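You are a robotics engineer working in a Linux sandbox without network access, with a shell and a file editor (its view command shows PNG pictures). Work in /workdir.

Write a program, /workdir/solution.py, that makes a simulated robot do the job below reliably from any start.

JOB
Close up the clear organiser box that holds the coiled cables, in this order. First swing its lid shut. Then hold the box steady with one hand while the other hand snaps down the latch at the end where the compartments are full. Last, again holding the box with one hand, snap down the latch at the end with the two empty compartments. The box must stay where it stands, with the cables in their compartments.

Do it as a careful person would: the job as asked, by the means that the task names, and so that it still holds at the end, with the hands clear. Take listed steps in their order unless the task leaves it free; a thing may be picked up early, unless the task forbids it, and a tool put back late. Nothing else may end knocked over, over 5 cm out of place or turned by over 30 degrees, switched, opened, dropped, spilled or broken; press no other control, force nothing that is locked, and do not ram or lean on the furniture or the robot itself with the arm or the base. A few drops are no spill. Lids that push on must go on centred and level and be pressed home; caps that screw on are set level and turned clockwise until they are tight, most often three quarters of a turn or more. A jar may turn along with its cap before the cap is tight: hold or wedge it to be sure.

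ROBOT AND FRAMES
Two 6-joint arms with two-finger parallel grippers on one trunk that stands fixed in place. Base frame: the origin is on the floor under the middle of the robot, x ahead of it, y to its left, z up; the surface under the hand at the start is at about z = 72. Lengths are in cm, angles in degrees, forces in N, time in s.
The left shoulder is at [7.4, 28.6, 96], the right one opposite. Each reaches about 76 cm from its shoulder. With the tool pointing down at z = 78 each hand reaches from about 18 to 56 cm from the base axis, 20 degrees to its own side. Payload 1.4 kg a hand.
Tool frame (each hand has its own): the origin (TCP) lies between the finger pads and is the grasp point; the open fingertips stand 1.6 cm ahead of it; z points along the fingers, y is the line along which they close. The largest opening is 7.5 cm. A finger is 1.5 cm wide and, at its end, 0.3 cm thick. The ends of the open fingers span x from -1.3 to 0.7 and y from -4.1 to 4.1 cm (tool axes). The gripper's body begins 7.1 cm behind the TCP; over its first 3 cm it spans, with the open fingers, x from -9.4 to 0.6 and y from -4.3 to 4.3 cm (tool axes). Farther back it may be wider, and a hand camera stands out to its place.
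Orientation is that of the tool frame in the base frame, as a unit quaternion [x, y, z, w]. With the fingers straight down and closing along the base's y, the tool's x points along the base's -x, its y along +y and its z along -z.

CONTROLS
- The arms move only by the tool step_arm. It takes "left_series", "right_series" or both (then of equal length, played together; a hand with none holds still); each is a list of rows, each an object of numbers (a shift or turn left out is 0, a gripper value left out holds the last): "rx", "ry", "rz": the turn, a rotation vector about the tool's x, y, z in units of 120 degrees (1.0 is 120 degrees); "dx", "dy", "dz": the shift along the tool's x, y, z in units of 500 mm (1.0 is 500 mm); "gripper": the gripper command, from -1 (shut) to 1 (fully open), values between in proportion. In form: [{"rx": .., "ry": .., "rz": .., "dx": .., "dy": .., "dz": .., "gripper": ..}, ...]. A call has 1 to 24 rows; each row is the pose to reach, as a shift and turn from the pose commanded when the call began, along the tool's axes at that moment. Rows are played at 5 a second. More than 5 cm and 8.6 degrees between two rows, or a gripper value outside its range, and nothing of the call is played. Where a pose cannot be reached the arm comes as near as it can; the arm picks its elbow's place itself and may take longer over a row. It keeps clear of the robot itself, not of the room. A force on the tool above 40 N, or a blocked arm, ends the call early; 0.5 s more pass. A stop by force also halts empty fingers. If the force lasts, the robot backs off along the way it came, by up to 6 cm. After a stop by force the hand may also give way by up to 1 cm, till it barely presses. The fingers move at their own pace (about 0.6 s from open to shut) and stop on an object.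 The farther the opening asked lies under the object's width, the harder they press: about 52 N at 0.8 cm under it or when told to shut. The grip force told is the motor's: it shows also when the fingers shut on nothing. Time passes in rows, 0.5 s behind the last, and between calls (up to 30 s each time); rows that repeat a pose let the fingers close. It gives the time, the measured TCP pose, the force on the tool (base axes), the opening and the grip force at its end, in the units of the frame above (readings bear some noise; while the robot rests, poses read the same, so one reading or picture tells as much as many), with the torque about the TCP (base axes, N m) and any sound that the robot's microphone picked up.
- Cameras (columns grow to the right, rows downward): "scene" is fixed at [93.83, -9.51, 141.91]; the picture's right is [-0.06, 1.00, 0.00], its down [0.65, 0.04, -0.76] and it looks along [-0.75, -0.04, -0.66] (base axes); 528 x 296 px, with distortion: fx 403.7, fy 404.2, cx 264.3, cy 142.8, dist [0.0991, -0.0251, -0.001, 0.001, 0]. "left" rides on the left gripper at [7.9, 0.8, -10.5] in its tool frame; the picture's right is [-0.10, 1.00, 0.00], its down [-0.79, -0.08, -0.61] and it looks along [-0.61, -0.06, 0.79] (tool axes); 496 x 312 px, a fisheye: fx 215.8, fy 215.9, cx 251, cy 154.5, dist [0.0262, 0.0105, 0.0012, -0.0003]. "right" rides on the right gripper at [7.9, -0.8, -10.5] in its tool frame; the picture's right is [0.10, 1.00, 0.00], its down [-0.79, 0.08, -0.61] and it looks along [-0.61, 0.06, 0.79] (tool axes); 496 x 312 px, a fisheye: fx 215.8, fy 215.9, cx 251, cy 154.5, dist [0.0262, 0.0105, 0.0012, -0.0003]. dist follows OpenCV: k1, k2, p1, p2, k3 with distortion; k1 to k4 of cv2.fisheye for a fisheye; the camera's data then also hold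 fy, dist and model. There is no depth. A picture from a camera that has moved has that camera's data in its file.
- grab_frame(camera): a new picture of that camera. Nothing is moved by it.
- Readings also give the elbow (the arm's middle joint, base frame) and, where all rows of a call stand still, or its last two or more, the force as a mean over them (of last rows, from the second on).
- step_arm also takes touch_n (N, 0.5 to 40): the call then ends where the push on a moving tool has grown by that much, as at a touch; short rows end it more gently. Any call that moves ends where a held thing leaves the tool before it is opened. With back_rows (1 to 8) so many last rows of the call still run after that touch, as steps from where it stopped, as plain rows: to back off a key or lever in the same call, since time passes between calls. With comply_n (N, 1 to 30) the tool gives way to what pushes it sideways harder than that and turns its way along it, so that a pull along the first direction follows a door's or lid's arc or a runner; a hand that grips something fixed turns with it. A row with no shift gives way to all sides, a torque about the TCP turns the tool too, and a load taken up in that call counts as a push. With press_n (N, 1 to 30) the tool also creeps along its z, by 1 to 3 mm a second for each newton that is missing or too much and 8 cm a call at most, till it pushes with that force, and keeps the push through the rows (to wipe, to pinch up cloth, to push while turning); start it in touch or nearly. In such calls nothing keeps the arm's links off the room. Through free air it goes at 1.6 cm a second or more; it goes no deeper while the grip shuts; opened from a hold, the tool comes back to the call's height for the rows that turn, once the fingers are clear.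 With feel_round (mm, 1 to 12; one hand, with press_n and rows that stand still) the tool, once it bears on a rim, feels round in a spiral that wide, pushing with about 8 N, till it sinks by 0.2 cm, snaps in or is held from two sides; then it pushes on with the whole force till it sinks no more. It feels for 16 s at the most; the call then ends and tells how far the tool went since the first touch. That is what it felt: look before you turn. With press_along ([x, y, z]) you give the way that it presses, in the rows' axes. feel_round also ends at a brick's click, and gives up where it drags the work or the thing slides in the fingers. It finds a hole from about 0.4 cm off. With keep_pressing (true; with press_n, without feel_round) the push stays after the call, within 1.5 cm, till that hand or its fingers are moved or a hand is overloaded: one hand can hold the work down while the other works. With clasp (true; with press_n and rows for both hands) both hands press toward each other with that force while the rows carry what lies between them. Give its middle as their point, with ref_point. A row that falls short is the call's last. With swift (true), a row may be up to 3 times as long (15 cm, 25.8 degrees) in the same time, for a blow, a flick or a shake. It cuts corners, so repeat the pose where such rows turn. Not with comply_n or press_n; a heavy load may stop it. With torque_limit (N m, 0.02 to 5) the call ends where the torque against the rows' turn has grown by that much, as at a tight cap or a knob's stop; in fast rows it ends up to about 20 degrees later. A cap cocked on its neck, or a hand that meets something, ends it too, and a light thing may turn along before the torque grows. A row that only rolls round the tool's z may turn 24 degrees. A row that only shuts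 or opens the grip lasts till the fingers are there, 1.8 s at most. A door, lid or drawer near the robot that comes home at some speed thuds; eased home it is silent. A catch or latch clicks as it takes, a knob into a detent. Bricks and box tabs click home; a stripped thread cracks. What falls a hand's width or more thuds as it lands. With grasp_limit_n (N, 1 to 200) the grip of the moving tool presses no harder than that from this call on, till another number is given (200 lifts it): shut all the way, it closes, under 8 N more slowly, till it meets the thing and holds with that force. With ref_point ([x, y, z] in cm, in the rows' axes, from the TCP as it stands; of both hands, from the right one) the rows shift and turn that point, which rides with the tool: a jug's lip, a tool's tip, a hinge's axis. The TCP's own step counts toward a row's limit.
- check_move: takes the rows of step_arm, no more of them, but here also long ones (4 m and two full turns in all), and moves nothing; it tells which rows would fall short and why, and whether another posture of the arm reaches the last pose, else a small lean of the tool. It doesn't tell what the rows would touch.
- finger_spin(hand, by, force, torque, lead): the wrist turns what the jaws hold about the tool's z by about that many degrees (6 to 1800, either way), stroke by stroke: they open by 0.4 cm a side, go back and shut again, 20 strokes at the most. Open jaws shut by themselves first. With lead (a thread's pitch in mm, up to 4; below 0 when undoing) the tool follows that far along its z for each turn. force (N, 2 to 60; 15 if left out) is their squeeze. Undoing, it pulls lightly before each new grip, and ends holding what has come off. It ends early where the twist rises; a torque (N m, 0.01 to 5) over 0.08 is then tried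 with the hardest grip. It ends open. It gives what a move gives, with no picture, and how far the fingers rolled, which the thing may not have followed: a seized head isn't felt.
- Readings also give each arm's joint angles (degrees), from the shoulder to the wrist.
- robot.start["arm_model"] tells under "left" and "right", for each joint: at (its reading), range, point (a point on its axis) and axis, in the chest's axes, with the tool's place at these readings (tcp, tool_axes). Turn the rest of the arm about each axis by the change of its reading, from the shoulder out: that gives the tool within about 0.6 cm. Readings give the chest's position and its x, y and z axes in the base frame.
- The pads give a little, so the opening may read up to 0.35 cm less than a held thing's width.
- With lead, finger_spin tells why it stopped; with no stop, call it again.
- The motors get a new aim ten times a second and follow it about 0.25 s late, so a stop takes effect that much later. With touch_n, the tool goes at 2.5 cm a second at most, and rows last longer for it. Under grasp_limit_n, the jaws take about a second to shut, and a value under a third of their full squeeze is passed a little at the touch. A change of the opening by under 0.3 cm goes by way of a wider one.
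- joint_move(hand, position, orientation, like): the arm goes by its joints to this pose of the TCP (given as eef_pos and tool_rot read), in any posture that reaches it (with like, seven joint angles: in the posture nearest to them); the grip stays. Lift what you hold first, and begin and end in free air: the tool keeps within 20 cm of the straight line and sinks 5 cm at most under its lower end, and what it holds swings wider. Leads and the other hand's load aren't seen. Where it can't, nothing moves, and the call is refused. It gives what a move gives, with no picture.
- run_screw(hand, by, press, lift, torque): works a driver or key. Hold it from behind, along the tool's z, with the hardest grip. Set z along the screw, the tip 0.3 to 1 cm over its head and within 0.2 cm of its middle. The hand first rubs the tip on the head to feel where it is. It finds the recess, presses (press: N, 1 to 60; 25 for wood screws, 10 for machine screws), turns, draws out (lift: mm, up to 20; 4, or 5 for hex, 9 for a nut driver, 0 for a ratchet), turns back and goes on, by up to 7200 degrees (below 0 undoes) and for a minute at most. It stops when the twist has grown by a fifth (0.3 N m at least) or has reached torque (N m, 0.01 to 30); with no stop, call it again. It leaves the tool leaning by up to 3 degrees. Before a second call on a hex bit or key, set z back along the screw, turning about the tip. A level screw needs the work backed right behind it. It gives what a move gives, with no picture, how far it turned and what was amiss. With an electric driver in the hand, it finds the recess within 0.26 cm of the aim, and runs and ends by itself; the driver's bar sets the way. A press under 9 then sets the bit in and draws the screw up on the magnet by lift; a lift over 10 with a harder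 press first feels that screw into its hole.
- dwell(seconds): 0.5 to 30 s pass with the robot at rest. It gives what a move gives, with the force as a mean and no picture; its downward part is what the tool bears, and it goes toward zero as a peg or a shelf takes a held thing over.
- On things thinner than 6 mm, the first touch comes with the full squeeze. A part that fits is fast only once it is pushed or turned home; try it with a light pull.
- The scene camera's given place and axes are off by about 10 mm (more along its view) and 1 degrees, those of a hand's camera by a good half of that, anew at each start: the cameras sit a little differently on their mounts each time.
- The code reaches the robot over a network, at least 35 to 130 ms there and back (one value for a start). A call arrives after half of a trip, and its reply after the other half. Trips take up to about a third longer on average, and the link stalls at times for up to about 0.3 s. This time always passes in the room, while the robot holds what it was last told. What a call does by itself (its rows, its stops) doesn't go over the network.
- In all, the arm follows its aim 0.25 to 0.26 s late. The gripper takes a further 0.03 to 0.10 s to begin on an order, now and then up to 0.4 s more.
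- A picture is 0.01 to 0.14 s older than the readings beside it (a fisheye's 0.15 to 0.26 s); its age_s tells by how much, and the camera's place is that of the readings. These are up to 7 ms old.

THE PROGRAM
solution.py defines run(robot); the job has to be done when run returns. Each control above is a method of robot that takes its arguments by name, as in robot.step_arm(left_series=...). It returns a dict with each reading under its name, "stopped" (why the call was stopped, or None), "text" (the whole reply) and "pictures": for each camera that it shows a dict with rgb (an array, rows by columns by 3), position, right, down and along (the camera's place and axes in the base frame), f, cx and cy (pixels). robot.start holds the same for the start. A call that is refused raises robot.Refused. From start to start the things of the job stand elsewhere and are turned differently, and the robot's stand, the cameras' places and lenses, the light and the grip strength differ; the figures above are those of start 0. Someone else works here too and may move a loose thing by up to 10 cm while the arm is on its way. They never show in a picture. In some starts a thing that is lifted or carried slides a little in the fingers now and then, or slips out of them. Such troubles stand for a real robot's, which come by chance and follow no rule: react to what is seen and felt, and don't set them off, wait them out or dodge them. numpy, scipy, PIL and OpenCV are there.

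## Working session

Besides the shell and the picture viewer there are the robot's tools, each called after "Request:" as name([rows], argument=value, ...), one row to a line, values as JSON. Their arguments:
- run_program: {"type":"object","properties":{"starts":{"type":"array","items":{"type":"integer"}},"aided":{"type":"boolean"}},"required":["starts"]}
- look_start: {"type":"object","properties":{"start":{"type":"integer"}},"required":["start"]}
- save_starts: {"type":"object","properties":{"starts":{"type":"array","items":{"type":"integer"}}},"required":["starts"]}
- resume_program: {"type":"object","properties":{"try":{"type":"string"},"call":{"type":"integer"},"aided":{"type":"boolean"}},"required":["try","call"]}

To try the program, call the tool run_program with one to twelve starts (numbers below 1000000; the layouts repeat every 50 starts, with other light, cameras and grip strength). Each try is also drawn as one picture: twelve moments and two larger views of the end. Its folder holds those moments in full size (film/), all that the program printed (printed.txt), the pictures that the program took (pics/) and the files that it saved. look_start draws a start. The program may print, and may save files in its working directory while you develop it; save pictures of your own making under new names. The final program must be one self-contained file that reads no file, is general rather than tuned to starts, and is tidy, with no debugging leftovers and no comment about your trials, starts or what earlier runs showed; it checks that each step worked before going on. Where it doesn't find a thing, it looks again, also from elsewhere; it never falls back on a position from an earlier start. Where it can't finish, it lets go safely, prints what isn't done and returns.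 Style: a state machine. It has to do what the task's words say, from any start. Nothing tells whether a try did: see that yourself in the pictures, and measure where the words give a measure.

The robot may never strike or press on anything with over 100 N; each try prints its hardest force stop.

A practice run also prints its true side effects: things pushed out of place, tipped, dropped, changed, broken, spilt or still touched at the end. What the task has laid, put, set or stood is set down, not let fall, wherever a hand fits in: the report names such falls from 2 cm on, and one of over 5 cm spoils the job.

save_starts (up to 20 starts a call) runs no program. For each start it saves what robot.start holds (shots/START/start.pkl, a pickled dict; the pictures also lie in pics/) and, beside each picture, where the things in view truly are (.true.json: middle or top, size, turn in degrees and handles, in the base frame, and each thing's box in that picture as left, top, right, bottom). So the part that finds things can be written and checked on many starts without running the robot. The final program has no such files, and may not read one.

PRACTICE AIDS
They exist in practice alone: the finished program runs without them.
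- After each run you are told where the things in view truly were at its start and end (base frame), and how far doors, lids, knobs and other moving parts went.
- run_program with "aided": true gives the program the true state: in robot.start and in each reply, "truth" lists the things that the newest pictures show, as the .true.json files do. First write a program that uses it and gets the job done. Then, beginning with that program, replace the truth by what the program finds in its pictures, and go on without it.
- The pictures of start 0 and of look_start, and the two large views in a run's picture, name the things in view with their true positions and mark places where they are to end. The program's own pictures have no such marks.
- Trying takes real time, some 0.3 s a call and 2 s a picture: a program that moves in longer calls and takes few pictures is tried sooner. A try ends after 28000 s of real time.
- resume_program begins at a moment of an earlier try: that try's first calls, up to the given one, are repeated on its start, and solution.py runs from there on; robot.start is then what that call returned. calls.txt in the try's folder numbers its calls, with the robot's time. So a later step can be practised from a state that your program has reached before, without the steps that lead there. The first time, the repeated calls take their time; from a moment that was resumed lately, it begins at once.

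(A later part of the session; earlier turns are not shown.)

```bash
cd /workdir && cat src/d_see.py
```

```text
class Edges:
    """Samples along straight edges. Each edge is (start, end, ways into the faces it bounds)."""

    def __init__(self, edges, spacing, weight=1.0):
        points, tangents, fins = [], [], []
        for start, end, *ways in edges:
            along = np.subtract(end, start, dtype=float)
            count = max(1, round(np.linalg.norm(along) / spacing))
            points += [start + along * (i + 0.5) / count for i in range(count)]
            tangents += [along / np.linalg.norm(along)] * count
            fins += [[*ways, np.zeros(3)][:2]] * count
        self.weight, self.points, tangents = weight * spacing, np.array(points), np.array(tangents)
        self.pairs = np.float32([*self.points, *(self.points + 0.1 * tangents)])
        self.normals = np.cross(fins, tangents[:, None]).reshape(-1, 3)
        self.levels = (self.normals * np.repeat(self.points, 2, axis=0)).sum(-1)


def ring(half, z, wall, plate):
    """The edges of a level rectangle that bounds walls (1 above it, -1 below) and a plate."""
    x, y = half
    edges = []
    for side in (-1, 1):
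        edges.append(([side * x, CORNER - y, z], [side * x, y - CORNER, z],
                      wall * UP, [-side * plate, 0, 0]))
        edges.append(([CORNER - x, side * y, z], [x - CORNER, side * y, z],
                      wall * UP, [0, -side * plate, 0]))
    return edges


def body_edges():
    x, y = FOOT
    edges = ring(FOOT, FLOOR, 1, 1) + ring(HALF, RIM, -1, 0)
    for z, way in ((FLOOR, UP), (RIM, -UP)):
        edges += [([-x, v, z], [x, v, z], way) for v in (-DIVIDER, DIVIDER)]
        edges += [([0, -y, z], [0, y, z], way)]
    return edges


def lid_edges():
    return ring(HALF, LID_TOP, -1, 1) + ring(HALF, RIM, 1, 0)


def flap_edges():
    """A latch's flap with its window, hanging straight down from its pivot."""
    edges = []
    for half, top, bottom, way in ((FLAP_WIDTH / 2, -0.2, -FLAP_LENGTH, 1), (*WINDOW, -1)):
        edges += [([0, v, top], [0, v, bottom], [0, -v * way, 0]) for v in (-half, half)]
        edges += [([0, -half, bottom], [0, half, bottom], way * UP)]
    return edges + [([0, -half, top], [0, half, top], UP)]


def finger_edges(opening):
    """The outline of the fingers as the hand's own camera sees it, in the tool frame."""
    edges = []
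    for side in (-1, 1):
        def corner(x, y, z):
            return [x, side * (y + opening / 2), z]
        tip, kink = corner(0.55, 0.25, 1.6), corner(0.55, 0.75, -1.2)
        edges += [(corner(0.55, 0, 1.6), tip, -UP), (tip, kink, [0, -side, 0]),
                  (kink, corner(0.55, 2.18, -4.5), [0, -side, 0]),
                  (corner(-0.95, 0, 1.05), corner(-3.6, 0, -3.0), [1, 0, 0])]
    return edges


BODY, LID, FLAP = Edges(body_edges(), 1.0), Edges(lid_edges(), 1.0), Edges(flap_edges(), 0.2, 2.0)
ROUGH_BODY, ROUGH_LID = Edges(body_edges(), 3.3), Edges(lid_edges(), 3.3)
FREE_RIM = Edges([edge for edge in lid_edges() if edge[0][0] < HALF[0]], 1.0)


def lid_frame(angle):
    return pivot(about("y", angle), HINGE)


def flap_frame(end, angle):
    return frame(about("y", angle), LATCH_PIVOT * [1, end, 1])


class View:
    """One picture, prepared for matching edges that are greyer on their inner side."""

    def __init__(self, picture, camera=None, free=None):
        self.picture = picture
        self.camera = camera_pose(picture) if camera is None else camera
        red, green, blue = np.log(np.float32(picture["rgb"]) + 6).transpose(2, 0, 1)
        self.greyness, self.brightness = green + blue - 2 * red, green
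        self.free = np.ones(green.shape, bool) if free is None else free
        self.slopes = {}

    def sample(self, image, points):
        """An image's values at points (n, m, 3) given in the camera's axes; 0 outside it."""
        pixels = np.float32(project(self.picture, points))
        return cv2.remap(np.float32(image), pixels, None, cv2.INTER_LINEAR)

    def slope(self, blur, light):
        """Gradients of greyness plus a share of brightness, cut off softly at length 1."""
        if (blur, light) not in self.slopes:
            free = np.float32(self.free)
            smooth, weight = (cv2.GaussianBlur(image, (0, 0), blur) for image in
                              ((self.greyness + light * self.brightness) * free, free))
            slope = np.dstack(np.gradient(smooth / (weight + 1e-6))[::-1]) * np.hypot(blur, 1.0)
            slope /= np.hypot(np.linalg.norm(slope, axis=-1, keepdims=True), 0.03 * (1 + abs(light)))
            self.slopes[blur, light] = np.float32(np.dstack([slope, free]) * free[..., None])
        return self.slopes[blur, light]

    def support(self, edges, poses, blur, light):
        """For poses (n, 4, 4) in the camera's axes: the edge length borne out, and that in view.

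        Each clear face makes the picture paler, so an edge counts once for each face that
        begins at it, with the sign of the side on which that face appears.
        """
        pairs = project(self.picture, np.float32(apply(poses, edges.pairs)))
        pixels, ahead = np.split(pairs, 2, axis=1)
        slope = cv2.remap(self.slope(blur, light), pixels.copy(), None, cv2.INTER_LINEAR)
        dx, dy = np.moveaxis(ahead - pixels, -1, 0)
        across = (slope[..., 0] * dy - slope[..., 1] * dx) / (np.hypot(dx, dy) + 1e-6)
        eye = -np.einsum("nij,ni->nj", poses[:, :3, :3], poses[:, :3, 3])
        faces = np.sign(edges.levels - eye @ edges.normals.T)
        layers = (faces[:, 0::2] + faces[:, 1::2]) * edges.weight
        return np.sum([layers * across * np.abs(across), np.abs(layers) * slope[..., 2]], -1)


def optimise(score, spread, stages, caution):
    """Differential evolution of offsets round zero. A stage is (size, rounds, *score's settings)."""
    members = RANDOM.normal(size=(stages[0][0], len(spread)))
    for size, rounds, *settings in stages:
        def merit(offsets):
            return score(offsets * spread, *settings)[0] - caution * (offsets ** 2).sum(-1)

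        members, merits = members[:size], merit(members[:size])
        for _ in range(rounds):
            leaders = members[RANDOM.choice(np.argsort(-merits)[:size // 8], size)]
            trials = members + RANDOM.uniform(0.3, 0.9, (size, 1)) * (
                leaders - members + RANDOM.permutation(members) - RANDOM.permutation(members))
            gains = merit(trials) - merits
            members[gains > 0], merits = trials[gains > 0], merits + np.maximum(gains, 0)
        members = members[np.argsort(-merits)]
    found, in_view = score(members[:1] * spread, *settings)[:, 0]
    return members[0] * spread, found, in_view


def nudged(pose, centre, offsets):
    """The pose turned about a centre and shifted by each row of offsets (degrees, cm)."""
    turned = pivot(turn(np.radians(offsets[..., :3])), centre)
    return frame(position=offsets[..., 3:6]) @ turned @ pose


def find_mount(pictures, nominal, opening):
    """The hand camera's pose in the tool frame, from where the open fingers appear."""
    fingers, views = Edges(finger_edges(opening), 0.2), [View(picture) for picture in pictures]

    def score(offsets, blur):
        tools = np.linalg.inv(nominal) @ nudged(np.eye(4), np.zeros(3), offsets)
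        return sum(view.support(fingers, tools, blur, -3.0) for view in views)

    stages = [(400, 2, 4.0), (100, 10, 2.0), (60, 30, 1.0)]
    offsets, _, _ = optimise(score, np.repeat([0.5, 0.45], 3), stages, 0.1 * len(views))
    return np.linalg.inv(nudged(np.eye(4), np.zeros(3), offsets)) @ nominal


def clear_of_fingers(picture, mount):
    """The pixels of a hand camera that show neither its shut fingers nor the lens's rim."""
    half = np.array([[0.55, 0.45, 1.9], [0.55, 0.95, -1.2], [0.55, 2.4, -4.5], [0.55, 2.7, -6.0],
                     [0.55, 4.6, -6.0], [0.55, 4.6, -9.0], [2.0, 3.0, -11.0]])
    outline = project(picture, apply(np.linalg.inv(mount), [*half, *half[::-1] * [1, -1, 1]]))
    mask = np.zeros(picture["rgb"].shape[:2], np.uint8)
    cv2.circle(mask, (round(picture["cx"]), round(picture["cy"])), 238, 1, -1)
    cv2.fillPoly(mask, [np.int32(outline.round())], 0)
    return mask > 0


class Sighting:
    """The box fitted to one view, starting from a guess of its pose in the base frame."""

    WIDE = [(4000, 0, 8.0, 0.0), (600, 6, 8.0, 0.0), (400, 10, 4.0, 0.3)]
    FINE = [(300, 20, 2.0, 0.5), (100, 35, 1.0, 0.5)]

    def __init__(self, view, guess, centre, spread, lid, flaps):
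        self.view, self.flaps = view, flaps
        to_camera = np.linalg.inv(view.camera)

        def score(offsets, blur, light):
            poses = to_camera @ nudged(guess, centre, offsets)
            return self.support(poses, lid + offsets[:, 6], blur, light)

        lean, turned, across, up = spread
        spread = np.array([lean, lean, turned, across, across, up, 3.0 if lid > 20 else 0.2])
        stages = self.WIDE + self.FINE if across > 0.5 else self.FINE
        offsets, self.found, in_view = optimise(score, spread, stages, 2.0)
        self.pose, self.lid = nudged(guess, centre, offsets), lid + offsets[6]
        self.seen, self.quality = to_camera @ self.pose, self.found / max(in_view, 150.0)

    def support(self, poses, lid, blur, light):
        lids = poses @ lid_frame(lid)
        if blur > 2:
            parts = [(ROUGH_BODY, poses), (ROUGH_LID, lids)]
        else:
            parts = [(BODY, poses), (LID, lids)]
            parts += [(FLAP, lids @ flap_frame(*flap)) for flap in self.flaps.items()]
        return sum(self.view.support(*part, blur, light) for part in parts)

    def shows_lid(self, state):
        """How well the picture bears out the lid's free edges at about that angle."""
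        lids = self.seen @ lid_frame(state + np.arange(-8.0, 9.0))
        found, in_view = self.view.support(FREE_RIM, lids, 1.0, 0.5)
        return (found / np.maximum(in_view, 40.0)).max()

    def bulge(self, end):
        """How far a latch stands out from the outline of its wall (cm), seen along that wall."""
        x, y = np.arange(-9.0, -5.2, 0.05), np.arange(-2.0, 9.0, 0.1)
        points = np.transpose(grid(x, y * end, [LATCH_PIVOT[2] - FLAP_LENGTH]))
        strip = self.view.sample(self.view.greyness, apply(self.seen, points).reshape(len(x), len(y), 3))
        outline = x[np.diff(cv2.GaussianBlur(strip, (0, 0), 2.5), axis=0).argmax(0)]
        beside = (y < 1.5) | (y > 7.5)
        wall = np.polyval(theilslopes(outline[beside], y[beside])[:2], y)
        return median_filter(wall - outline, 9)[~beside].max()

    def fullness(self):
        """A vote for the end whose compartments show more fine pattern; the left one is above 0."""
        fine, coarse = (cv2.GaussianBlur(self.view.brightness, (0, 0), blur) for blur in (0.8, 2.0))
        x, y = grid(np.r_[-4.9:-1.4:0.5, 1.4:4.9:0.5], np.r_[5:8.6:0.5])
        points = np.array([apply(self.seen, np.c_[x, y * end, np.ones_like(x)]) for end in (1, -1)])
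        free = self.view.sample(self.view.free, points)
        pattern = (self.view.sample(np.abs(fine - coarse), points) * free).sum(-1) + 1e-6
        left, right = pattern / (free.sum(-1) + 1e-6)
        return np.log(left / right) * free.mean(-1).min() * self.quality ** 2


def best_sighting(view, guess, centre, spreads, lid, flaps):
    """The best of several fits. Lines embossed beside the rim can hold a fit, so it is also slid."""
    def merit(fit):
        moved = apply(guess @ np.linalg.inv(fit.pose), centre) - centre
        return fit.found - 3.0 * np.linalg.norm(moved[:2]) / spreads[0][2]

    fits = [Sighting(view, guess, centre, spread, lid, flaps) for spread in spreads]
    best, fine = max(fits, key=merit).pose, np.minimum(FINE_SPREAD, spreads[0])
    fits += [Sighting(view, best @ frame(position=[0, slide, 0]), centre, fine, lid, flaps)
             for slide in (-1.8, 0.0, 1.8)]
    return max(fits, key=merit)


def search_bench(views):
    """Tries the box all over the bench. Gives each view's sighting of it, and the lid's state."""
    axes = np.arange(27.0, 82.0, 1.5), np.arange(-33.0, 34.0, 1.5), np.arange(-75.0, 76.0, 7.5)
    x, y, turned = grid(*axes)
    boxes = frame(about("z", turned), np.c_[x, y, np.full_like(x, BENCH_Z)])
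    parts = [(ROUGH_BODY, np.eye(4))] + [(ROUGH_LID, lid_frame(lid)) for lid in LID_STATES]
    scores = []
    for view in views:
        batches = np.array_split(np.linalg.inv(view.camera) @ boxes, 40)
        body, *lids = (
            np.concatenate([view.support(edges, poses @ part, 3.0, 0.0)[0] for poses in batches])
            for edges, part in parts)
        scores.append(np.maximum(0, body + np.max(lids, 0)).reshape([len(axis) for axis in axes]))
    votes = sum(maximum_filter(score, (5, 5, 3)) ** 3 for score in scores).ravel()
    best = (votes + 0.01 * sum(scores).ravel() ** 3).argmax()
    near = (np.hypot(x - x[best], y - y[best]) < 5) & (np.abs(turned - turned[best]) < 10)
    guesses = [boxes[np.where(near, score.ravel(), -1).argmax()] for score in scores]
    sightings = {lid: [Sighting(view, guess, guess[:3, 3], SURVEY_SPREAD, lid, {})
                       for view, guess in zip(views, guesses)] for lid in LID_STATES}
    shown = {lid: max(one.shows_lid(lid) for one in sightings[lid]) for lid in (UPRIGHT, FLAT)}
    lid = UPRIGHT if shown[UPRIGHT] > LID_SEEN else FLAT if shown[FLAT] > 1.5 * LID_SEEN else SHUT
    return sightings[lid], lid
```

```bash
cd /workdir && cat src/b_arm.py
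```

```text
# -------------------------------------------------------------------------------- arms

class Arm:
    """One arm: its kinematics, its latest readings and the moves of its fingertip."""

    JOINTS = [0, 1, 3, 4, 5, 6]

    def __init__(self, robot, side):
        self.robot, self.side, self.sign = robot, side, SIDES[side]
        start = robot.start
        model = start["arm_model"][side]
        chest = frame(np.transpose(start["chest axes"]), start["chest position"])
        self.zero = np.radians(model["at"])[self.JOINTS]
        self.limits = np.radians(model["range"])[self.JOINTS].T
        self.points = apply(chest, model["point"])[self.JOINTS]
        axes = np.array(model["axis"])[self.JOINTS] @ chest[:3, :3].T
        self.axes = axes / np.linalg.norm(axes, axis=1, keepdims=True)
        self.twists = np.zeros((6, 4, 4))
        self.twists[:, :3, :3] = np.cross(np.eye(3), self.axes[:, None])
        self.twists[:, :3, 3] = np.cross(self.points, self.axes)
        self.twists_squared = self.twists @ self.twists
        tool_axes = Rotation.from_matrix(np.transpose(model["tool_axes"])).as_matrix()
        self.zero_pose = chest @ frame(tool_axes, model["tcp"])
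        self.read(start)
        self.aim = self.joints
        self.rotation = self.pose[:3, :3]
        self.mount = np.linalg.inv(self.pose) @ camera_pose(start["pictures"][side])
        self.partner, self.clicks, self.tried = None, 0, []
        self.at_box, self.way_out = False, []
        self.eye, self.box, self.skew = None, None, np.eye(3)

    def chain(self, joints):
        """The tool pose, and each joint's point and axis, for joint angles (..., 6)."""
        angles = (joints - self.zero)[..., None, None]
        links = np.eye(4) + np.sin(angles) * self.twists + (1 - np.cos(angles)) * self.twists_squared
        for i in range(1, 6):
            links[..., i, :, :] = links[..., i - 1, :, :] @ links[..., i, :, :]
        points = (links[..., :3, :3] @ self.points[..., None])[..., 0] + links[..., :3, 3]
        axes = (links[..., :3, :3] @ self.axes[..., None])[..., 0]
        return links[..., 5, :, :] @ self.zero_pose, points, axes

    def solve(self, rotation, tip, seed):
        """Joint angles that put the fingertip there, and whether they do."""
        goal = frame(rotation, tip)
        joints = np.broadcast_to(seed, goal.shape[:-2] + (6,))
        for _ in range(40):
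            pose, points, axes = self.chain(joints)
            here = apply(pose, TIP)
            twist = np.cross(pose[..., :3, :3], goal[..., :3, :3], axis=-2).sum(-1) / 2
            error = np.concatenate([goal[..., :3, 3] - here, 20 * twist], -1)
            miss = np.linalg.norm(error, axis=-1)
            if miss.max() < 0.005:
                break
            effect = np.concatenate([np.cross(axes, here[..., None, :] - points), 20 * axes], -1)
            normal = effect @ np.swapaxes(effect, -1, -2) + np.eye(6)
            step = np.linalg.solve(normal, effect @ error[..., None])[..., 0]
            step *= 0.4 / np.maximum(0.4, np.abs(step).max(-1, keepdims=True))
            joints = np.clip(joints + step, *self.limits)
        return joints, miss < 0.05

    def seed(self, tip):
        """An elbow-up posture that points at the given place."""
        swing = (self.bearing(tip) - self.bearing(self.points[3])) * self.axes[0, 2]
        return np.r_[self.zero[0] + np.radians(swing), np.radians([30, 70, 60, 90, 0])]

    def bearing(self, point):
        return np.degrees(np.arctan2(*(point - self.points[0])[1::-1]))

    def balls(self, joints):
        """The centres of balls that enclose the hand and the arm."""
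        pose, points, _ = self.chain(joints)
        _, shoulder, elbow, wrist, knuckle, _ = np.split(points, 6, axis=-2)
        forearm = wrist + (elbow - wrist) * np.linspace(0, 1, 5)[:, None]
        upper_arm = elbow + (shoulder - elbow) * np.array([[0.25], [0.5]])
        return np.concatenate([apply(pose, HAND_BALLS[:, :3]), knuckle, forearm, upper_arm], -2)

    def deflection(self, joints, force):
        """How far the joints must be told beyond their place for the tip to exert that force."""
        pose, points, axes = self.chain(joints)
        levers = np.cross(axes, apply(pose, TIP)[..., None, :] - points) / 100
        return levers @ force / STIFFNESS

    def read(self, reply):
        side = self.side
        rotation = Rotation.from_quat(reply[f"{side}_tool_rot"]).as_matrix()
        self.pose = frame(rotation, reply[f"{side}_eef_pos"])
        self.tip = apply(self.pose, TIP)
        self.opening = reply[f"{side}_gripper_width"]
        angles = np.radians(reply[f"{side}_joint angles"])[self.JOINTS]
        self.joints, _ = self.solve(rotation, self.tip, angles)

    def command(self, control, **arguments):
        """Runs a control and reads both arms. A move that falls short is a setback."""
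        reply = getattr(self.robot, control)(**arguments)
        self.read(reply)
        self.partner.read(reply)
        self.clicks += reply["text"].count("click")
        if reply["stopped"]:
            self.aim, self.partner.aim = self.joints, self.partner.joints
            raise Setback(f"the {self.side} arm was stopped: {reply['stopped']}")
        if "out of reach" in reply["text"]:
            self.aim = self.joints
            raise Setback(f"the {self.side} arm fell short of a pose")

    def rows(self, path, **grip):
        """The rows that take the arm through these joint angles."""
        steps = np.linalg.inv(self.chain(self.aim)[0]) @ self.chain(np.array(path))[0]
        turns = np.degrees(rotation_vector(steps[:, :3, :3])) / 120
        values = np.c_[turns, steps[:, :3, 3] / 50].tolist()
        self.aim = path[-1]
        names = ("rx", "ry", "rz", "dx", "dy", "dz")
        return {f"{self.side}_series": [dict(zip(names, row), **grip) for row in values]}

    def play(self, path, **grip):
        for first in range(0, len(path), 24):
            self.command("step_arm", **self.rows(path[first:first + 24], **grip))

    def set_fingers(self, value):
        self.play([self.aim] * 7, gripper=value)

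    def travel(self, rotation, tip):
        """Swings through free air to a new posture."""
        joints, reachable = self.solve(rotation, tip, self.seed(tip))
        if not reachable:
            raise Setback(f"the {self.side} arm cannot reach its next posture")
        self.command("joint_move", hand=self.side, position=(tip - rotation @ TIP).tolist(),
                     orientation=Rotation.from_matrix(rotation).as_quat().tolist(),
                     like=np.insert(np.degrees(joints), 2, 0.0).tolist())
        self.aim, self.rotation = joints, rotation

    def on_own_side(self, tip, bearing, tilt):
        return tool_rotation(self.sign * bearing, tilt, 0), np.multiply(tip, [1, self.sign, 1])

    def park(self, place):
        self.travel(*self.on_own_side(*place))

    def come_near(self, box, rotation, spot, lid, flaps):
        """Goes to a spot above the box and finds the box from there."""
        self.tried.append(rotation)
        self.box, self.at_box = box, True
        self.travel(rotation, apply(box, spot))
        return self.locate(lid, flaps, FIRST_LOOK)

    def glide(self, tip, stride=1.5):
        """Moves the fingertip along a straight line, leading each joint by its friction lag."""
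        count = int(np.ceil(np.linalg.norm(tip - self.tip) / stride + 1e-6))
        line = np.linspace(self.tip, tip, count + 1)[1:]
        path, _ = self.solve(self.rotation, line, self.joints)
        if path[-1, 2] < min(np.radians(STRETCHED), self.joints[2] - 0.1):
            raise Setback(f"the {self.side} arm would have to stretch too far")
        path = path + FRICTION_LAG * np.tanh((path[-1] - self.joints) / np.radians(0.2))
        self.play(np.clip([*path, path[-1]], *self.limits))

    def reach(self, spot, stride, tolerance):
        """Glides to a spot of the box and corrects by the readings. Gives the miss that is left."""
        goal = tip = apply(self.box, spot)
        for _ in range(4):
            self.glide(goal, stride)
            miss = np.linalg.norm(tip - self.tip)
            if miss < tolerance or miss > 1.5:
                break
            goal = goal + 0.4 * (tip - self.tip)
        return miss

    def place(self, spot, stride=1.5, tolerance=0.15):
        miss = self.reach(spot, stride, tolerance)
        if miss > max(tolerance, 0.6):
            raise Setback(f"the {self.side} fingertip stays {miss:.1f} cm off its place")

    def feel_for(self, spot):
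        """Touches a spot of the lid, and slides self.box along the line of sight to that height.

        The last of the way slants as the joints yield, so that the touch does not drag the box.
        """
        goal = apply(self.box, spot)
        sight = goal - (self.pose @ self.mount)[:3, 3]
        yielded = apply(self.chain(self.loaded(goal, UP))[0], TIP) - goal
        slant = yielded / yielded[2] - UP
        for height in np.arange(2.2, -3.0, -0.4):
            self.glide(goal + height * UP + min(height, 0.8) * slant)
            found = self.tip[2] - goal[2]
            if found > height + 0.5 and height < 1.6:
                self.box = frame(position=found * sight / sight[2]) @ self.box
                self.glide(self.tip + UP + 0.3 * slant)
                return
        raise Setback(f"the {self.side} fingertip does not find the lid")

    def spot(self):
        """Where the fingertip is in the box frame."""
        return apply(np.linalg.inv(self.box), self.tip)

    def ease(self, *goals):
        """Takes the commanded joint angles of this arm, or of both, to goals in small steps."""
        moves = list(zip((self, self.partner), goals))
        count = 1 + int(max(np.abs(goal - arm.aim).max() for arm, goal in moves) / 0.026)
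        rows = {}
        for arm, goal in moves:
            rows.update(arm.rows([*np.linspace(arm.aim, goal, count + 1)[1:], goal]))
        self.command("step_arm", **rows)

    def loaded(self, tip, force):
        """The command under which the joints' spring exerts a force (N) at that place."""
        joints, _ = self.solve(self.rotation, tip, self.joints)
        return np.clip(joints + self.deflection(joints, force), *self.limits)

    def hold_force(self, joints, box):
        """The braced downward force that a posture affords before its command lies too far off."""
        loaded = joints + self.deflection(joints, -UP - BRACE * box[:3, 0])
        give = np.linalg.norm((self.chain(loaded)[0] - self.chain(joints)[0])[:3, 3])
        return min(HOLD_FORCE, MAX_GIVE / give)

    def exerted(self):
        """The fingertip's force as the joints' deflection shows it."""
        per_newton = np.transpose([self.deflection(self.joints, axis) for axis in np.eye(3)])
        return np.linalg.lstsq(per_newton / FRICTION_LAG[:, None],
                               (self.aim - self.joints) / FRICTION_LAG, rcond=None)[0]

    def withdraw(self):
        """Leaves the box by the way noted. If the swing to rest fails, it will begin farther out."""
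        while self.way_out:
            self.glide(self.tip + self.way_out.pop(0), 2.5)
        if self.at_box:
            self.way_out = [np.array([0.0, 4.0 * self.sign, 4.0])]
            self.park(REST)
            self.at_box, self.way_out = False, []

    def picture(self):
        self.command("dwell", seconds=0.5)
        return self.robot.grab_frame(camera=self.side)["pictures"][self.side]

    def calibrate(self):
        """Finds from the open fingers how the hand's camera sits, then shuts them."""
        self.set_fingers(1.0)
        pictures = [self.picture()]
        self.park(LOOKOUTS[0])
        pictures.append(self.picture())
        self.mount = find_mount(pictures, self.mount, self.opening)
        self.set_fingers(-1.0)
        self.eye = View(pictures[0], free=clear_of_fingers(pictures[0], self.mount))

    def view(self):
        """A picture, leaving out what the hand's own fingers or the other arm hide."""
        picture, camera, partner = self.picture(), self.pose @ self.mount, self.partner
        free = np.uint8(self.eye.free)
        centres = apply(np.linalg.inv(camera), partner.balls(partner.joints))
        sizes = picture["f"] * np.arctan(BALL_RADII / np.linalg.norm(centres, axis=1))
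        for (column, row), size, depth in zip(project(picture, centres), sizes, centres[:, 2]):
            if depth > 0:
                cv2.circle(free, (round(column), round(row)), round(size), 0, -1)
        return View(picture, camera, free > 0)

    def locate(self, lid, flaps, spreads):
        """Finds the box from the fingertip, so that errors of the arm's readings drop out.

        self.box is where the box lies in terms of these readings; self.skew is how far the
        hand truly stands turned from them.
        """
        view = self.view()
        guess = pivot(self.skew, self.tip) @ self.box
        sighting = best_sighting(view, guess, self.tip, spreads, lid, flaps)
        skew = sighting.pose[:3, :3] @ self.box[:3, :3].T
        box = pivot(skew.T, self.tip) @ sighting.pose
        if sighting.quality < GOOD_FIT or np.linalg.norm((box - self.box)[:3, 3]) > 7.0:
            raise Setback(f"the {self.side} hand does not see the box where it was")
        self.skew, self.box = skew, box
        return sighting
```

```bash
cd /workdir && cat src/e_plan.py src/f_job.py
```

```text
# ---------------------------------------------------------------------------- postures

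def view_cost(arm, box, rotations, tips):
    """Grows with the share of the box that the hand's camera misses, and with a shallow view."""
    cameras = np.linalg.inv(box) @ frame(rotations, tips - rotations @ TIP) @ arm.mount
    outline = np.transpose(grid([-1, 0, 1], [-1, -0.5, 0, 0.5, 1], [1])) * [*HALF, RIM]
    hidden = 1 - arm.eye.sample(arm.eye.free, apply(np.linalg.inv(cameras), outline)).mean(-1)
    steepness = cameras[:, 2, 3] / np.linalg.norm(cameras[:, :3, 3], axis=1)
    return 12 * hidden ** 2 + 3 * np.maximum(0, 0.85 - steepness)


def comfortable(arm, joints):
    """Whether joint angles keep off their limits and leave the elbow well bent."""
    slack = np.degrees(np.minimum(joints - arm.limits[0], arm.limits[1] - joints)).min(-1)
    return (slack > 7) & (np.degrees(joints[..., 2]) > LEAST_BEND)


def postures(arm, box, spots, bearings, tilts, rolls):
    """Tool rotations with which the fingertip reaches all these spots of the box.

    The hand works at the first spot and looks from the last. Gives the rotations, their tilts,
    the joint angles at each spot, and costs for a strained arm, a poor view or a
    rotation that has been tried before.
    """
    tips = apply(box, spots)
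    bearing, tilt, roll = grid(bearings, tilts, rolls)
    rotation = tool_rotation(bearing, tilt, roll)
    joints, reached = arm.solve(rotation, tips[:, None], arm.seed(tips[0]))
    lowest = (arm.balls(joints[0])[..., 2] - BALL_RADII)[:, 2:].min(-1)
    floor = min(tips[0, 2], BENCH_Z + LID_TOP) + 1.0
    usable = (reached & comfortable(arm, joints)).all(0) & (lowest > floor)
    elbow, wrist = np.degrees(joints[..., 2]), np.degrees(joints[0, :, 4])
    cost = (np.maximum(0, np.abs(elbow - 103).max(0) - 43) / 10 + np.abs(wrist - 90) / 60
            + view_cost(arm, box, rotation, tips[-1]))
    for tried in arm.tried:
        cost += np.exp(-((rotation - tried) ** 2).sum((1, 2)) / 0.2)
    return rotation[usable], tilt[usable], joints[:, usable], cost[usable]


def plan_lookout(arm, box, rotation, spot):
    """A place near the spot, and no lower, from which the hand sees the box well."""
    shifts = np.transpose(grid([0.0, -3.0, 3.0, 6.0], [0.0, -3.0, 3.0, -6.0, 6.0], [0.0, 3.0]))
    tips = apply(box, spot + shifts)
    joints, reached = arm.solve(rotation, tips, arm.seed(tips[0]))
    cost = view_cost(arm, box, rotation, tips) + np.linalg.norm(shifts, axis=1) / 12
    return spot + shifts[np.where(reached & comfortable(arm, joints), cost, np.inf).argmin()]


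def plan_hook(arms, box, edge):
    """Chooses the hand, its rotation and the part of the lid's top edge to pull on."""
    options = []
    for arm in arms:
        for across in (0.0, 8.2 * arm.sign):
            spot = edge + [0, across, 0]
            bearings = arm.bearing(apply(box, spot)) + np.array([-15, 0, 15])
            rotations, tilts, joints, cost = postures(
                arm, box, spot + [*HOOK_STROKE[[2, 0, 3]], HOOK_LOOKOUT], bearings,
                np.arange(15, 71, 5), arm.sign * np.arange(0, 91, 15))
            from_hinge = (arm.balls(joints[0]) - apply(box, HINGE)) @ box[:3, :3]
            room = (np.hypot(from_hinge[..., 0], from_hinge[..., 2]) - BALL_RADII)[:, 2:].min(-1)
            cost = cost + np.abs(tilts - 30) / 20 + 0.25 * abs(across) + np.maximum(0, 15 - room) / 2
            options += [(c, arm, rotation, spot) for c, rotation in zip(cost, rotations)]
    if not options:
        raise Setback("the top of the lid is out of reach")
    return min(options, key=lambda option: option[0])[1:]


def push_way(box):
    """The push on a flap, per newton toward the box's wall."""
    return box[:3, 0] - np.tan(np.radians(PUSH_DIP)) * UP


def leading_point(in_box):
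    """The part of the fingertip that meets a flap first: its shift to the side and its height."""
    corners = (TIP_CORNERS - TIP) @ np.swapaxes(in_box, -1, -2)
    point = (softmax(corners[..., :1] / 0.15, axis=-2) * corners).sum(-2)
    return point[..., 1], point[..., 2] - corners[..., 2].min(-1)


def snapping_postures(arm, box, end):
    """The best ways to meet the flap with the fingertip's flat: rotations, balls and costs."""
    rotations, tilts, (touch, _, _, hover), cost = postures(
        arm, box, np.multiply([LATCH_TOUCH, LATCH_LID, LATCH_LOOKOUT, LATCH_HOVER], [1, end, 1]),
        heading(box) + np.arange(-50, 51, 10), np.arange(20, 61, 5),
        np.outer([1, -1], np.arange(45, 121, 15)).ravel())
    in_box = box[:3, :3].T @ rotations
    edges = FINGER_EDGES @ np.swapaxes(in_box, 1, 2)
    tip_leads = (edges[..., 0].max(-1) < 0.0) & (edges[..., 2].min(-1) > 0.35)
    tip_leads &= leading_point(in_box)[1] < 0.55
    flatness = np.abs(in_box[:, 0, 1]) / np.linalg.norm(in_box[:, :2, 1], axis=1)
    cost = cost + np.abs(tilts - 30) / 20 + 5 * (1 - flatness)
    best = [i for i in np.argsort(cost) if tip_leads[i]][:150]
    pushing = touch + arm.deflection(touch, 5 * push_way(box))
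    return rotations[best], arm.balls(np.stack([hover, pushing], 1)[best]), cost[best]


def holding_postures(arm, box, end):
    """Ways to press on the lid: cost, spot, rotation and the joint angles on the way there.

    A hold that is out of line with the push lets the box turn, so it counts for less.
    """
    rotation, tip = arm.on_own_side(*REST)
    resting, _ = arm.solve(rotation, tip, arm.seed(tip))
    for x, y in zip(*grid([-3.0, -0.5, 2.0, 4.0], [LATCH_PIVOT[1], 3.0, 0.0])):
        hold = np.array([x, y * end, LID_TOP])
        bearings = arm.bearing(apply(box, hold)) - arm.sign * np.arange(-15, 46, 15)
        rotations, _, joints, costs = postures(
            arm, box, [hold, hold + APPROACH * UP], bearings, np.arange(5, 61, 5),
            arm.sign * np.array([0, 30, 50, 70, 100]))
        for rotation, touch, above, cost in zip(rotations, *joints, costs):
            force = arm.hold_force(touch, box)
            grip = force / np.hypot(1, (LATCH_PIVOT[1] - y) / 6)
            if abs(rotation[2, 1] / rotation[2, 2]) > PADS_BEAR:
                grip /= 2
            pressing = touch + arm.deflection(touch, -force * (UP + BRACE * box[:3, 0]))
            way = np.array([0.8 * above + 0.2 * resting, above, touch, pressing])
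            yield cost / 2 + 3 * (9 / grip) ** 2, hold, rotation, way


def plan_latch(arms, box, end):
    """Shares out snapping and holding between the hands so that they keep apart."""
    least, plan = np.inf, None
    for snapper, holder in (arms, arms[::-1]):
        rotations, balls, costs = snapping_postures(snapper, box, end)
        for strain, hold, rotation, way in holding_postures(holder, box, end):
            if strain + costs.min(initial=np.inf) >= least:
                continue
            apart = cdist(balls.reshape(-1, 3), holder.balls(way).reshape(-1, 3))
            apart = (apart - np.tile(BALL_RADII, len(way))).min(-1).reshape(balls.shape[:-1])
            gap = (apart - BALL_RADII).min((1, 2))
            total = np.where(gap > 1.0, costs + strain + np.maximum(0, 4 - gap) / 2, np.inf)
            if total.min() < least:
                least, plan = total.min(), (snapper, rotations[total.argmin()], rotation, hold)
    if plan is None:
        raise Setback("the two hands do not fit at the latch")
    return plan


def plan_check(arms, box, end):
    """Chooses a hand, a rotation and a spot from which its camera looks down the latch's wall."""
    latch, options = LATCH_PIVOT * [1, end, 1], []
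    spots = np.transpose(grid([-6.0, -3.0, 0.0, 3.0], [2.0 * end, 6.0 * end], [CHECK_HEIGHT]))
    for arm, spot in product(arms, spots):
        rotations, tilts, _, cost = postures(
            arm, box, [spot], heading(box) + np.arange(-60, 61, 15), np.arange(10, 61, 10),
            np.outer([1, -1], np.arange(45, 136, 15)).ravel())
        if not len(cost):
            continue
        cameras = frame(rotations, apply(box, spot) - rotations @ TIP) @ arm.mount
        off_wall = np.abs(apply(np.linalg.inv(box), cameras[:, :3, 3])[:, 0] - CHECK_PLANE)
        round_flap = latch + np.transpose(grid([-3.0, 0.0, 2.0], [-3.0, 0.0, 3.0], [0.0]))
        in_view = arm.eye.sample(arm.eye.free, apply(np.linalg.inv(cameras) @ box, round_flap))
        cost = cost + off_wall / 2 + 10 * (1 - in_view.mean(-1))
        options += [(c, arm, rotation, spot) for c, rotation in zip(cost, rotations)]
    if not options:
        raise Setback("the hand cannot get above the latch to look at it")
    return min(options, key=lambda option: option[0])[1:]


# ----------------------------------------------------------------------------- the job

class Job:
    """The state machine. Each state does one step, checks it and gives the next state."""

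    def __init__(self, robot):
        self.robot = robot
        self.arms = left, right = Arm(robot, "left"), Arm(robot, "right")
        left.partner, right.partner = right, left
        self.box, self.lid, self.fullness, self.ends = None, None, 0.0, None
        self.flaps = {1: FLAP_OPEN, -1: FLAP_OPEN}
        self.snapper = self.holder = self.hold = self.holding = self.awaited_clicks = None
        self.seen_close, self.verdicts = False, []
        self.setbacks = self.strokes = self.pushes = 0

    def run(self):
        state = self.prepare
        while state and self.setbacks < MAX_SETBACKS:
            state = self.attempt(state)
        for _ in range(4):
            if self.attempt(self.stand_back) is None:
                break
        self.report()

    def attempt(self, state):
        try:
            return state()
        except (Setback, self.robot.Refused) as trouble:
            print(f"Setback: {trouble}")
            self.setbacks += 1
            return self.prepare

    def report(self):
        steps = ["shut the lid", "snap the latch at the full end", "snap the latch at the empty end"]
        done = 0 if self.lid != SHUT else 1 if self.ends is None else 3 - len(self.ends)
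        print("Not done: " + ", ".join(steps[done:]) if steps[done:] else "The box is closed up.")

    def stand_back(self):
        """The pushing hand is the first to ease off, the holding hand the first to leave."""
        order = sorted(self.arms, key=lambda arm: arm is self.holder)
        for arm in order:
            if arm.way_out:
                arm.ease(arm.joints)
        for arm in order[::-1]:
            arm.withdraw()

    def begin_step(self):
        self.pushes = 0
        for arm in self.arms:
            arm.tried, arm.clicks = [], 0

    def clicks(self):
        return sum(arm.clicks for arm in self.arms)

    def at_latch(self, spot):
        return spot * [1, self.ends[0], 1]

    def look_closely(self, arm, rotation, spot, lid):
        """Brings one hand over the box and takes over the box's place from what it sees.

        Gives the sighting, or None where the survey was so far off that a new plan is needed.
        """
        arm.partner.park(REST)
        sighting = arm.come_near(self.box, rotation, spot, lid, self.flaps)
        shift = (arm.box - self.box)[:3, 3] * [1, 1, 0]
        if self.seen_close and np.linalg.norm(shift) > 3.5:
            raise Setback("two close looks show the box in different places")
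        plan_holds = self.seen_close or np.linalg.norm(shift) < 2.0
        self.box, self.seen_close = frame(position=shift) @ self.box, True
        if plan_holds:
            return sighting
        arm.tried.pop()
        self.stand_back()
        return None

    def prepare(self):
        for arm in self.arms:
            if arm.eye is None:
                arm.calibrate()
            arm.skew = np.eye(3)
        return self.survey

    def survey(self):
        """Finds the box and the state of its lid. Each setback brings other views."""
        self.stand_back()
        for arm in self.arms:
            arm.park(LOOKOUTS[self.setbacks % len(LOOKOUTS)])
        views = [arm.view() for arm in self.arms]
        views.append(View(self.robot.grab_frame(camera="scene")["pictures"]["scene"]))
        sightings, lid = search_bench(views)
        qualities = np.array([sighting.quality for sighting in sightings]).clip(0)
        if qualities.max() < 1.4 * GOOD_FIT:
            raise Setback("the box is not in sight")
        places = [[*sighting.pose[:2, 3], heading(sighting.pose)] for sighting in sightings]
        x, y, turned = np.average(places, 0, qualities ** 4 * [1, 1, 4])
        self.box, self.seen_close = frame(about("z", turned), [x, y, BENCH_Z]), False
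        self.fullness += sum(sighting.fullness() for sighting in sightings)
        if self.ends is None:
            self.lid = lid
        if self.lid == FLAT:
            raise Setback("the lid lies flat on the bench, where no finger gets behind it")
        if self.lid == UPRIGHT:
            return self.shut_lid
        return self.check_latch if self.verdicts else self.aim_at_flap

    def shut_lid(self):
        """Draws a fingertip over the lid's top edge from behind; the next survey checks it."""
        if self.strokes == MAX_STROKES:
            return None
        edge = apply(lid_frame(UPRIGHT), LID_EDGE)
        arm, rotation, spot = plan_hook(self.arms, self.box, edge)
        sighting = self.look_closely(arm, rotation, spot + HOOK_LOOKOUT, UPRIGHT)
        if sighting is None:
            return self.shut_lid
        self.strokes += 1
        if sighting.shows_lid(UPRIGHT) < LID_SEEN / 2:
            self.lid = SHUT
            self.stand_back()
            return self.aim_at_flap
        spot = spot + apply(lid_frame(sighting.lid), LID_EDGE) - edge
        arm.way_out = [HOOK_LOOKOUT[2] * UP]
        arm.place(spot + HOOK_STROKE[0], 2.0, 1.0)
        for offset in HOOK_STROKE[1:] - 0.7 * (self.strokes - 1) * UP:
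            arm.glide(apply(arm.box, spot + offset), 0.6)
        self.begin_step()
        return self.survey

    def aim_at_flap(self):
        """Poises one fingertip over the next latch while nothing hides the box from its camera."""
        if self.pushes == MAX_PUSHES:
            return None
        ends = self.ends or ([1, -1] if self.fullness > 0 else [-1, 1])
        snapper, snapping, self.holding, self.hold = plan_latch(self.arms, self.box, ends[0])
        self.snapper, self.holder = snapper, snapper.partner
        lookout = plan_lookout(snapper, self.box, snapping, LATCH_LOOKOUT * [1, ends[0], 1])
        sighting = self.look_closely(snapper, snapping, lookout, SHUT)
        if sighting is None:
            return self.aim_at_flap
        if self.ends is None and sighting.shows_lid(UPRIGHT) > LID_SEEN:
            self.lid = UPRIGHT
            self.stand_back()
            return self.shut_lid
        self.ends = ends
        snapper.way_out = [5.0 * UP]
        snapper.feel_for(self.at_latch(LATCH_LID))
        snapper.place(self.at_latch(LATCH_HOVER) + 0.5 * UP, tolerance=0.3)
        felt = snapper.box[2, 3]
        snapper.locate(SHUT, self.flaps, NEXT_LOOK)
        snapper.box[2, 3] = felt
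        aside = leading_point(self.box[:3, :3].T @ snapping)[0] + DRIFT * snapper.sign
        snapper.box = snapper.box @ frame(position=[0.0, -aside, 0.0])
        snapper.way_out = [-2.0 * self.box[:3, 0], 7.0 * UP]
        snapper.place(self.at_latch(LATCH_HOVER))
        return self.hold_box

    def hold_box(self):
        """Sets the other hand's fingertips on the lid and presses the box to the bench."""
        holder = self.holder
        holder.come_near(self.box, self.holding, self.hold + APPROACH * UP, SHUT, self.flaps)
        if np.linalg.norm((holder.box - self.box)[:2, 3]) > 3.5:
            raise Setback("the two hands see the box in different places")
        holder.way_out = [APPROACH * UP]
        holder.place(self.hold + 1.5 * UP, tolerance=0.3)
        force = holder.hold_force(holder.joints, holder.box)
        holder.ease(holder.loaded(holder.tip, -0.6 * force * UP))
        if holder.spot()[2] < LID_TOP - 1.0:
            raise Setback("the holding hand has missed the lid")
        self.hold = holder.spot()
        holder.ease(holder.loaded(holder.tip, -force * UP))
        if holder.exerted()[2] > -0.6 * force:
            raise Setback("the holding hand does not bear on the lid")
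        return self.fold_flap

    def fold_flap(self):
        """Strokes the flap down before the box's wall, farther out if the lid is in the way."""
        snapper = self.snapper
        self.flaps.pop(self.ends[0], None)
        self.awaited_clicks = max(2, self.clicks() + 1)
        for _ in range(4):
            if snapper.reach(self.at_latch(LATCH_BELOW), 0.6, 0.3) < 0.5:
                return self.snap_flap
            snapper.box = snapper.box @ frame(position=[-0.4, 0.0, 0.0])
            snapper.place(self.at_latch(LATCH_HOVER), tolerance=0.3)
        raise Setback("the fingertip does not get past the flap")

    def snap_flap(self):
        """Pushes the flap ever harder while the holder braces. It clicks at a notch, then home."""
        snapper, holder = self.snapper, self.holder
        spot = aim = self.at_latch(LATCH_TOUCH)
        down, unbraced = holder.hold_force(holder.joints, self.box), holder.aim
        self.pushes, self.verdicts = self.pushes + 1, [False]
        heard = self.clicks()
        for force in np.arange(1.0, SNAP_FORCE if heard >= self.awaited_clicks else PUSH_FORCE):
            if self.clicks() > max(heard, 1) or snapper.spot()[0] > PUSH_LIMIT:
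                break
            brace = min(BRACE * down, 0.7 * force) * self.box[:3, 0]
            snapper.ease(snapper.loaded(apply(snapper.box, aim), force * push_way(self.box)),
                         holder.loaded(apply(holder.box, self.hold), -down * UP - brace))
            aim = aim + (spot - snapper.spot()) * [0.0, 0.6, 0.6]
        self.verdicts = [self.clicks() >= self.awaited_clicks]
        snapper.ease(snapper.joints, unbraced)
        self.stand_back()
        return self.check_latch

    def check_latch(self):
        """Looks along the latch's wall, until a look agrees with the sound or with another look."""
        sighting = self.look_closely(*plan_check(self.arms, self.box, self.ends[0]), SHUT)
        if sighting is None:
            return self.check_latch
        self.stand_back()
        flush = sighting.bulge(self.ends[0]) < FLUSH_BULGE
        if flush not in self.verdicts:
            self.verdicts.append(flush)
            return self.check_latch
        self.verdicts = []
        if not flush:
            raise Setback("the latch has not snapped")
        self.flaps[self.ends.pop(0)] = 0.0
        self.begin_step()
        return self.aim_at_flap if self.ends else None


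def run(robot):
    Job(robot).run()
```

```bash
cd /workdir && cat src/x_dev.py; cat lg.py; cat pt.py; ls; ls runs | tail -20
```

```text
# ---- development logging (not part of the final program)
import pickle,time
np.set_printoptions(precision=2,suppress=True,linewidth=200)
DRY=False
class Dev:
    def __init__(s,robot):
        s.robot=robot;s.start=robot.start;s.Refused=robot.Refused;s.truth={};s.n=0;s.p0={};s.upd(robot.start);s.t=0;s.b0=s.tb();s.lines=[];s.state=''
    def upd(s,rep):
        for t in rep.get('truth') or []: s.truth[t['name']]=t
    def log(s,*a):
        open('log.txt','a').write(' '.join(str(x) for x in a)+'\n')
    def __getattr__(s,control):
        real=getattr(s.robot,control)
        def f(**k):
            rep=real(**k);s.upd(rep);s.rep=rep
            if control!='grab_frame':
                s.t=rep['t']
                ex=[l[:150] for l in rep['text'].split('\n') if not l.startswith(('left_','right_','chest','t:','right joints','left joints','stop'))]
                if (ex and control!='dwell') or rep['stopped']: s.log('     ',control,rep['t'],rep['stopped'],ex)
            else:
                A=s.job.arms;cam=k['camera']
                pickle.dump(dict(pic=rep['pictures'][cam],truth=dict(s.truth),cam=cam,tag=s.state,pose={a.side:a.pose for a in A},joints={a.side:a.joints for a in A},opening={a.side:a.opening for a in A},mount={a.side:a.mount for a in A},box={a.side:a.box for a in A},skew={a.side:a.skew for a in A},lid=s.job.lid,flaps=dict(s.job.flaps)),open(f'snap_{s.n:03d}_{cam}_{s.state}.pkl','wb'));s.n+=1
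            return rep
        return f
    def tb(s):
        b=s.truth.get('clear organiser box')
        return frame(about('z',b['yaw']+90.),[*b['centre'][:2],72])@frame(position=[.24,0,0]) if b else np.eye(4)
    def tr(s):
        b=s.tb();return f"{[s.truth.get(k,{}).get('now') for k in('organiser box lid','left organiser box latch','right organiser box latch')]} d{apply(np.linalg.inv(s.b0),b[:3,3])[:2]} {heading(b)-heading(s.b0):.0f} p{s.plugs()}"
    def plugs(s):
        o=[]
        for k in('back left coiled white cable','back middle coiled white cable','front left coiled white cable'):
            t=s.truth.get(k+' small plug')
            if t:o.append('%.0f'%((t['yaw']-s.p0.setdefault(k,t['yaw'])+180)%360-180))
        return ','.join(o)
def run(robot):
    global search_bench,best_sighting
    D=Dev(robot);J=D.job=Job(D)
    def wrap(name):
        real=getattr(J,name)
        def f():
            D.state=name
            try: return real()
            except Exception as e: D.log('!!',e);raise
            finally: D.log('==',name,D.t,D.tr(),*([J.box[:2,3],heading(J.box).round(1),'true',D.tb()[:2,3],heading(D.tb()).round(),'lid',J.lid,'full %.2f'%J.fullness] if name=='survey' and J.box is not None else [J.flaps,J.clicks()] if name=='check_latch' else [J.snapper.spot()] if name=='fold_flap' else [J.hold,J.holder.spot(),J.holder.exerted()@J.box[:3,:3]] if name=='hold_box' else []))
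        setattr(J,name,f)
    for n in('prepare','survey','shut_lid','aim_at_flap','hold_box','fold_flap','snap_flap','check_latch'):wrap(n)
    ol=Arm.locate
    def locate(a,*x):
        old=a.box;S=ol(a,*x);R=a.rotation
        D.log('   see',D.n-1,a.side,'q %.2f'%S.quality,'lid %.0f u%.2f'%(S.lid,S.shows_lid(UPRIGHT)),'chg',apply(np.linalg.inv(old),a.box[:3,3]),'vs true',apply(np.linalg.inv(D.tb()),a.box[:3,3]),'skew',np.degrees(rotation_vector(a.skew)).round(1),'tilt %.0f'%np.degrees(np.arccos(-R[2,2])),'e%.0f'%np.degrees(a.joints[2]))
        return S
    Arm.locate=locate
    obs=best_sighting
    def best_sighting(v,g,*x):
        S=obs(v,g,*x)
        if S.quality<=GOOD_FIT or np.linalg.norm(apply(g@np.linalg.inv(S.pose),x[0])-x[0])>7:D.log('   poor',D.n-1,'%.2f'%S.quality,(S.pose-g)[:3,3])
        return S
    osb=search_bench
    def search_bench(v):
        S,lid=osb(v);D.log('   survey',*['%s %.0f q%.2f u%.2f fl%.2f f%.2f |'%(s.pose[:2,3].round(1),heading(s.pose),s.quality,s.shows_lid(UPRIGHT),s.shows_lid(FLAT),s.fullness()) for s in S]);return S,lid
    off=Arm.feel_for
    def feel_for(a,sp):
        old=a.box;og=a.glide;T=[];t0=D.tr()
        def g(t,*x):
            og(t,*x);T.append('%.1f/%.2f'%(apply(np.linalg.inv(old),t)[2]-sp[2],a.tip[2]-t[2]));g.F=(getattr(g,'F',[0,0])[1],(apply(np.linalg.inv(old),a.tip),a.exerted()@old[:3,:3]))
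        a.glide=g
        try:off(a,sp)
        finally:del a.glide;D.log('   steps',*T,t0)
        D.log('   FELT',apply(np.linalg.inv(old),a.box[:3,3]),'at',*g.F[0],'e%.0f'%np.degrees(a.joints[2]),D.tr())
    Arm.feel_for=feel_for
    op=Arm.ease
    def ease(a,*g):
        op(a,*g);R=J.box[:3,:3]
        D.log('     press',a.side,D.tr(),a.spot(),a.exerted()@R,*(['hold',J.holder.spot(),J.holder.exerted()@R] if len(g)>1 else []))
    Arm.ease=ease
    ofa=Sighting.bulge
    def fa(S,end):
        r=ofa(S,end);D.log('   BULGE %.2f'%r,'cam',np.linalg.inv(S.seen)[:3,3],D.tr());return r
    Sighting.bulge=fa
    if DRY:
        osn=J.snap_flap;done=set()
        def sn():
            if J.ends[0] in done:return osn()
            done.add(J.ends[0]);return J.check_latch
        J.snap_flap=sn
    J.run();D.log('END',D.t,D.tr())
import sys,re,glob
full=len(sys.argv)>2 and sys.argv[2]=='full'
for f in sorted(glob.glob(f'runs/{sys.argv[1]}*/log.txt')) if '_' not in sys.argv[1] else [f'runs/{sys.argv[1]}/log.txt']:
    print('####',f[5:-8])
    L=[re.sub(r'(?<![\d.])-?0\.0+(?!\d)','0',re.sub(r'\[ ','[',re.sub(' +',' ',l.strip()))).replace('88.0','88').replace('None','N') for l in open(f)];o=[]
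    for i,l in enumerate(L):
        if full:
            if not l.startswith('survey'):print(l[:175])
            continue
        nx=L[i+1:i+3]
        if l.startswith('see'):
            w=l.split();vs=[float(x) for x in re.search(r'vs true \[([^\]]*)',l)[1].split()];ch=[float(x) for x in re.search(r'chg \[([^\]]*)',l)[1].split()]
            hover=L[i-1].startswith(('see','FELT')) and L[i+1].startswith('== aim')
            o.append(f'{w[1]}{w[2][0]}:{w[4]}'+(f' vs{vs}' if max(map(abs,vs[:2]))>1.4 else '')+(f' chg{ch}' if hover and max(map(abs,ch))>0 else ''));continue
        keep=l.startswith(('!!','poor','BULGE','END','== survey')) or l.startswith('press') and 'hold' in l and len(nx)>1 and nx[1].startswith('== snap')
        if l.startswith('FELT'):o.append('felt'+l[5:l.index(']')+1])
        if l.startswith('== fold'):o.append('fold'+l[l.index('['):l.index(']')+1]+l[l.rindex('['):])
        if 'heard' in l:o.append(l[l.index('heard')+7:-2][:20])
        if keep:print(' '.join(o),'>' if o else '',l[:140]);o=[]
import sys,re,glob
num=lambda s:[float(x) for x in re.findall(r'-?\d+\.?\d*',s)]
for pat in sys.argv[1:]:
  for f in sorted(glob.glob(f'runs/{pat}*/log.txt')):
    L=[l.strip() for l in open(f)];tilt=None
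    for i,l in enumerate(L):
        if l.startswith('see') and L[i-1].startswith('FELT'):tilt=l.split()[2][0]+' t'+l.split('tilt ')[1];pos=L[i-1]
        if l.startswith('== fold'):
            B=re.findall(r'\[([^\]]*)\]',l);fl=B[0].split(', ');sp=num(B[-1]);e=1 if sp[1]>0 else 2
            P=[]
            for m in L[i+1:]:
                if m.startswith(('==','!!')):break
                if m.startswith('press') and 'hold' in m:
                    B=re.findall(r'\[([^\]]*)\]',m);P.append((float(B[0].split(', ')[e].replace('None','-1')),num(B[2]),num(B[3]),num(B[1])))
            if not P:continue
            P=P[:-1] or P;k=next((j for j,p in enumerate(P) if 0<=p[0]<3),None);b=P[k-1] if k else P[-1]
            print(f[5:-8].replace('_start','/'),tilt,'fold',fl[e],'z%.2f'%sp[2],'| first z%.2f'%P[0][1][2],'| last %.0f° u%.2f dv%+.2f z%.2f F%.1f,%.1f'%(b[0],b[1][0],b[1][1]-sp[1],b[1][2],b[2][0],b[2][2]),'| n',len(P),'OK' if k is not None else 'FAIL','slide %.1f'%(sum((a-c)**2 for a,c in zip(P[-1][3],P[0][3]))**.5))
bench.pkl
bench.py
bench2.py
bench_add.py
build.sh
c1.py
c2.py
c3.py
c4.py
c5.py
c6.py
c7.py
cam.py
cand.py
devlib.py
ex1.py
ex2.py
ex3.py
ex4.py
ex5.py
ex6.py
ex7.py
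fr.py
k0.py
kin.py
lay.py
lg.py
lg.sh
mont.py
o1
o2
pics
pl.sh
plan_test.py
pr.py
pt.py
runs
shots
show.py
solution.py
src
src_c4
src_c5
src_c6
src_c7
src_old
start0
stiff.py
sub.py
t.py
t1.py
t10.py
t11.py
t12.py
t13.py
t14.py
t15.py
t16.py
t17.py
t18.py
t19.py
t2.py
t20.py
t21.py
t22.py
t23.py
t24.py
t25.py
t3.py
t4.py
t5.py
t6.py
t7.py
t8.py
t9.py
v
vlib.py
zoom.py
030_start56
030_start69
030_start82
032_start69
033_start119
033_start13
033_start34
034_start116
034_start169
034_start53
034_start57
034_start65
034_start70
035_start115
035_start132
035_start166
036_start101
036_start182
036_start219
036_start55
```

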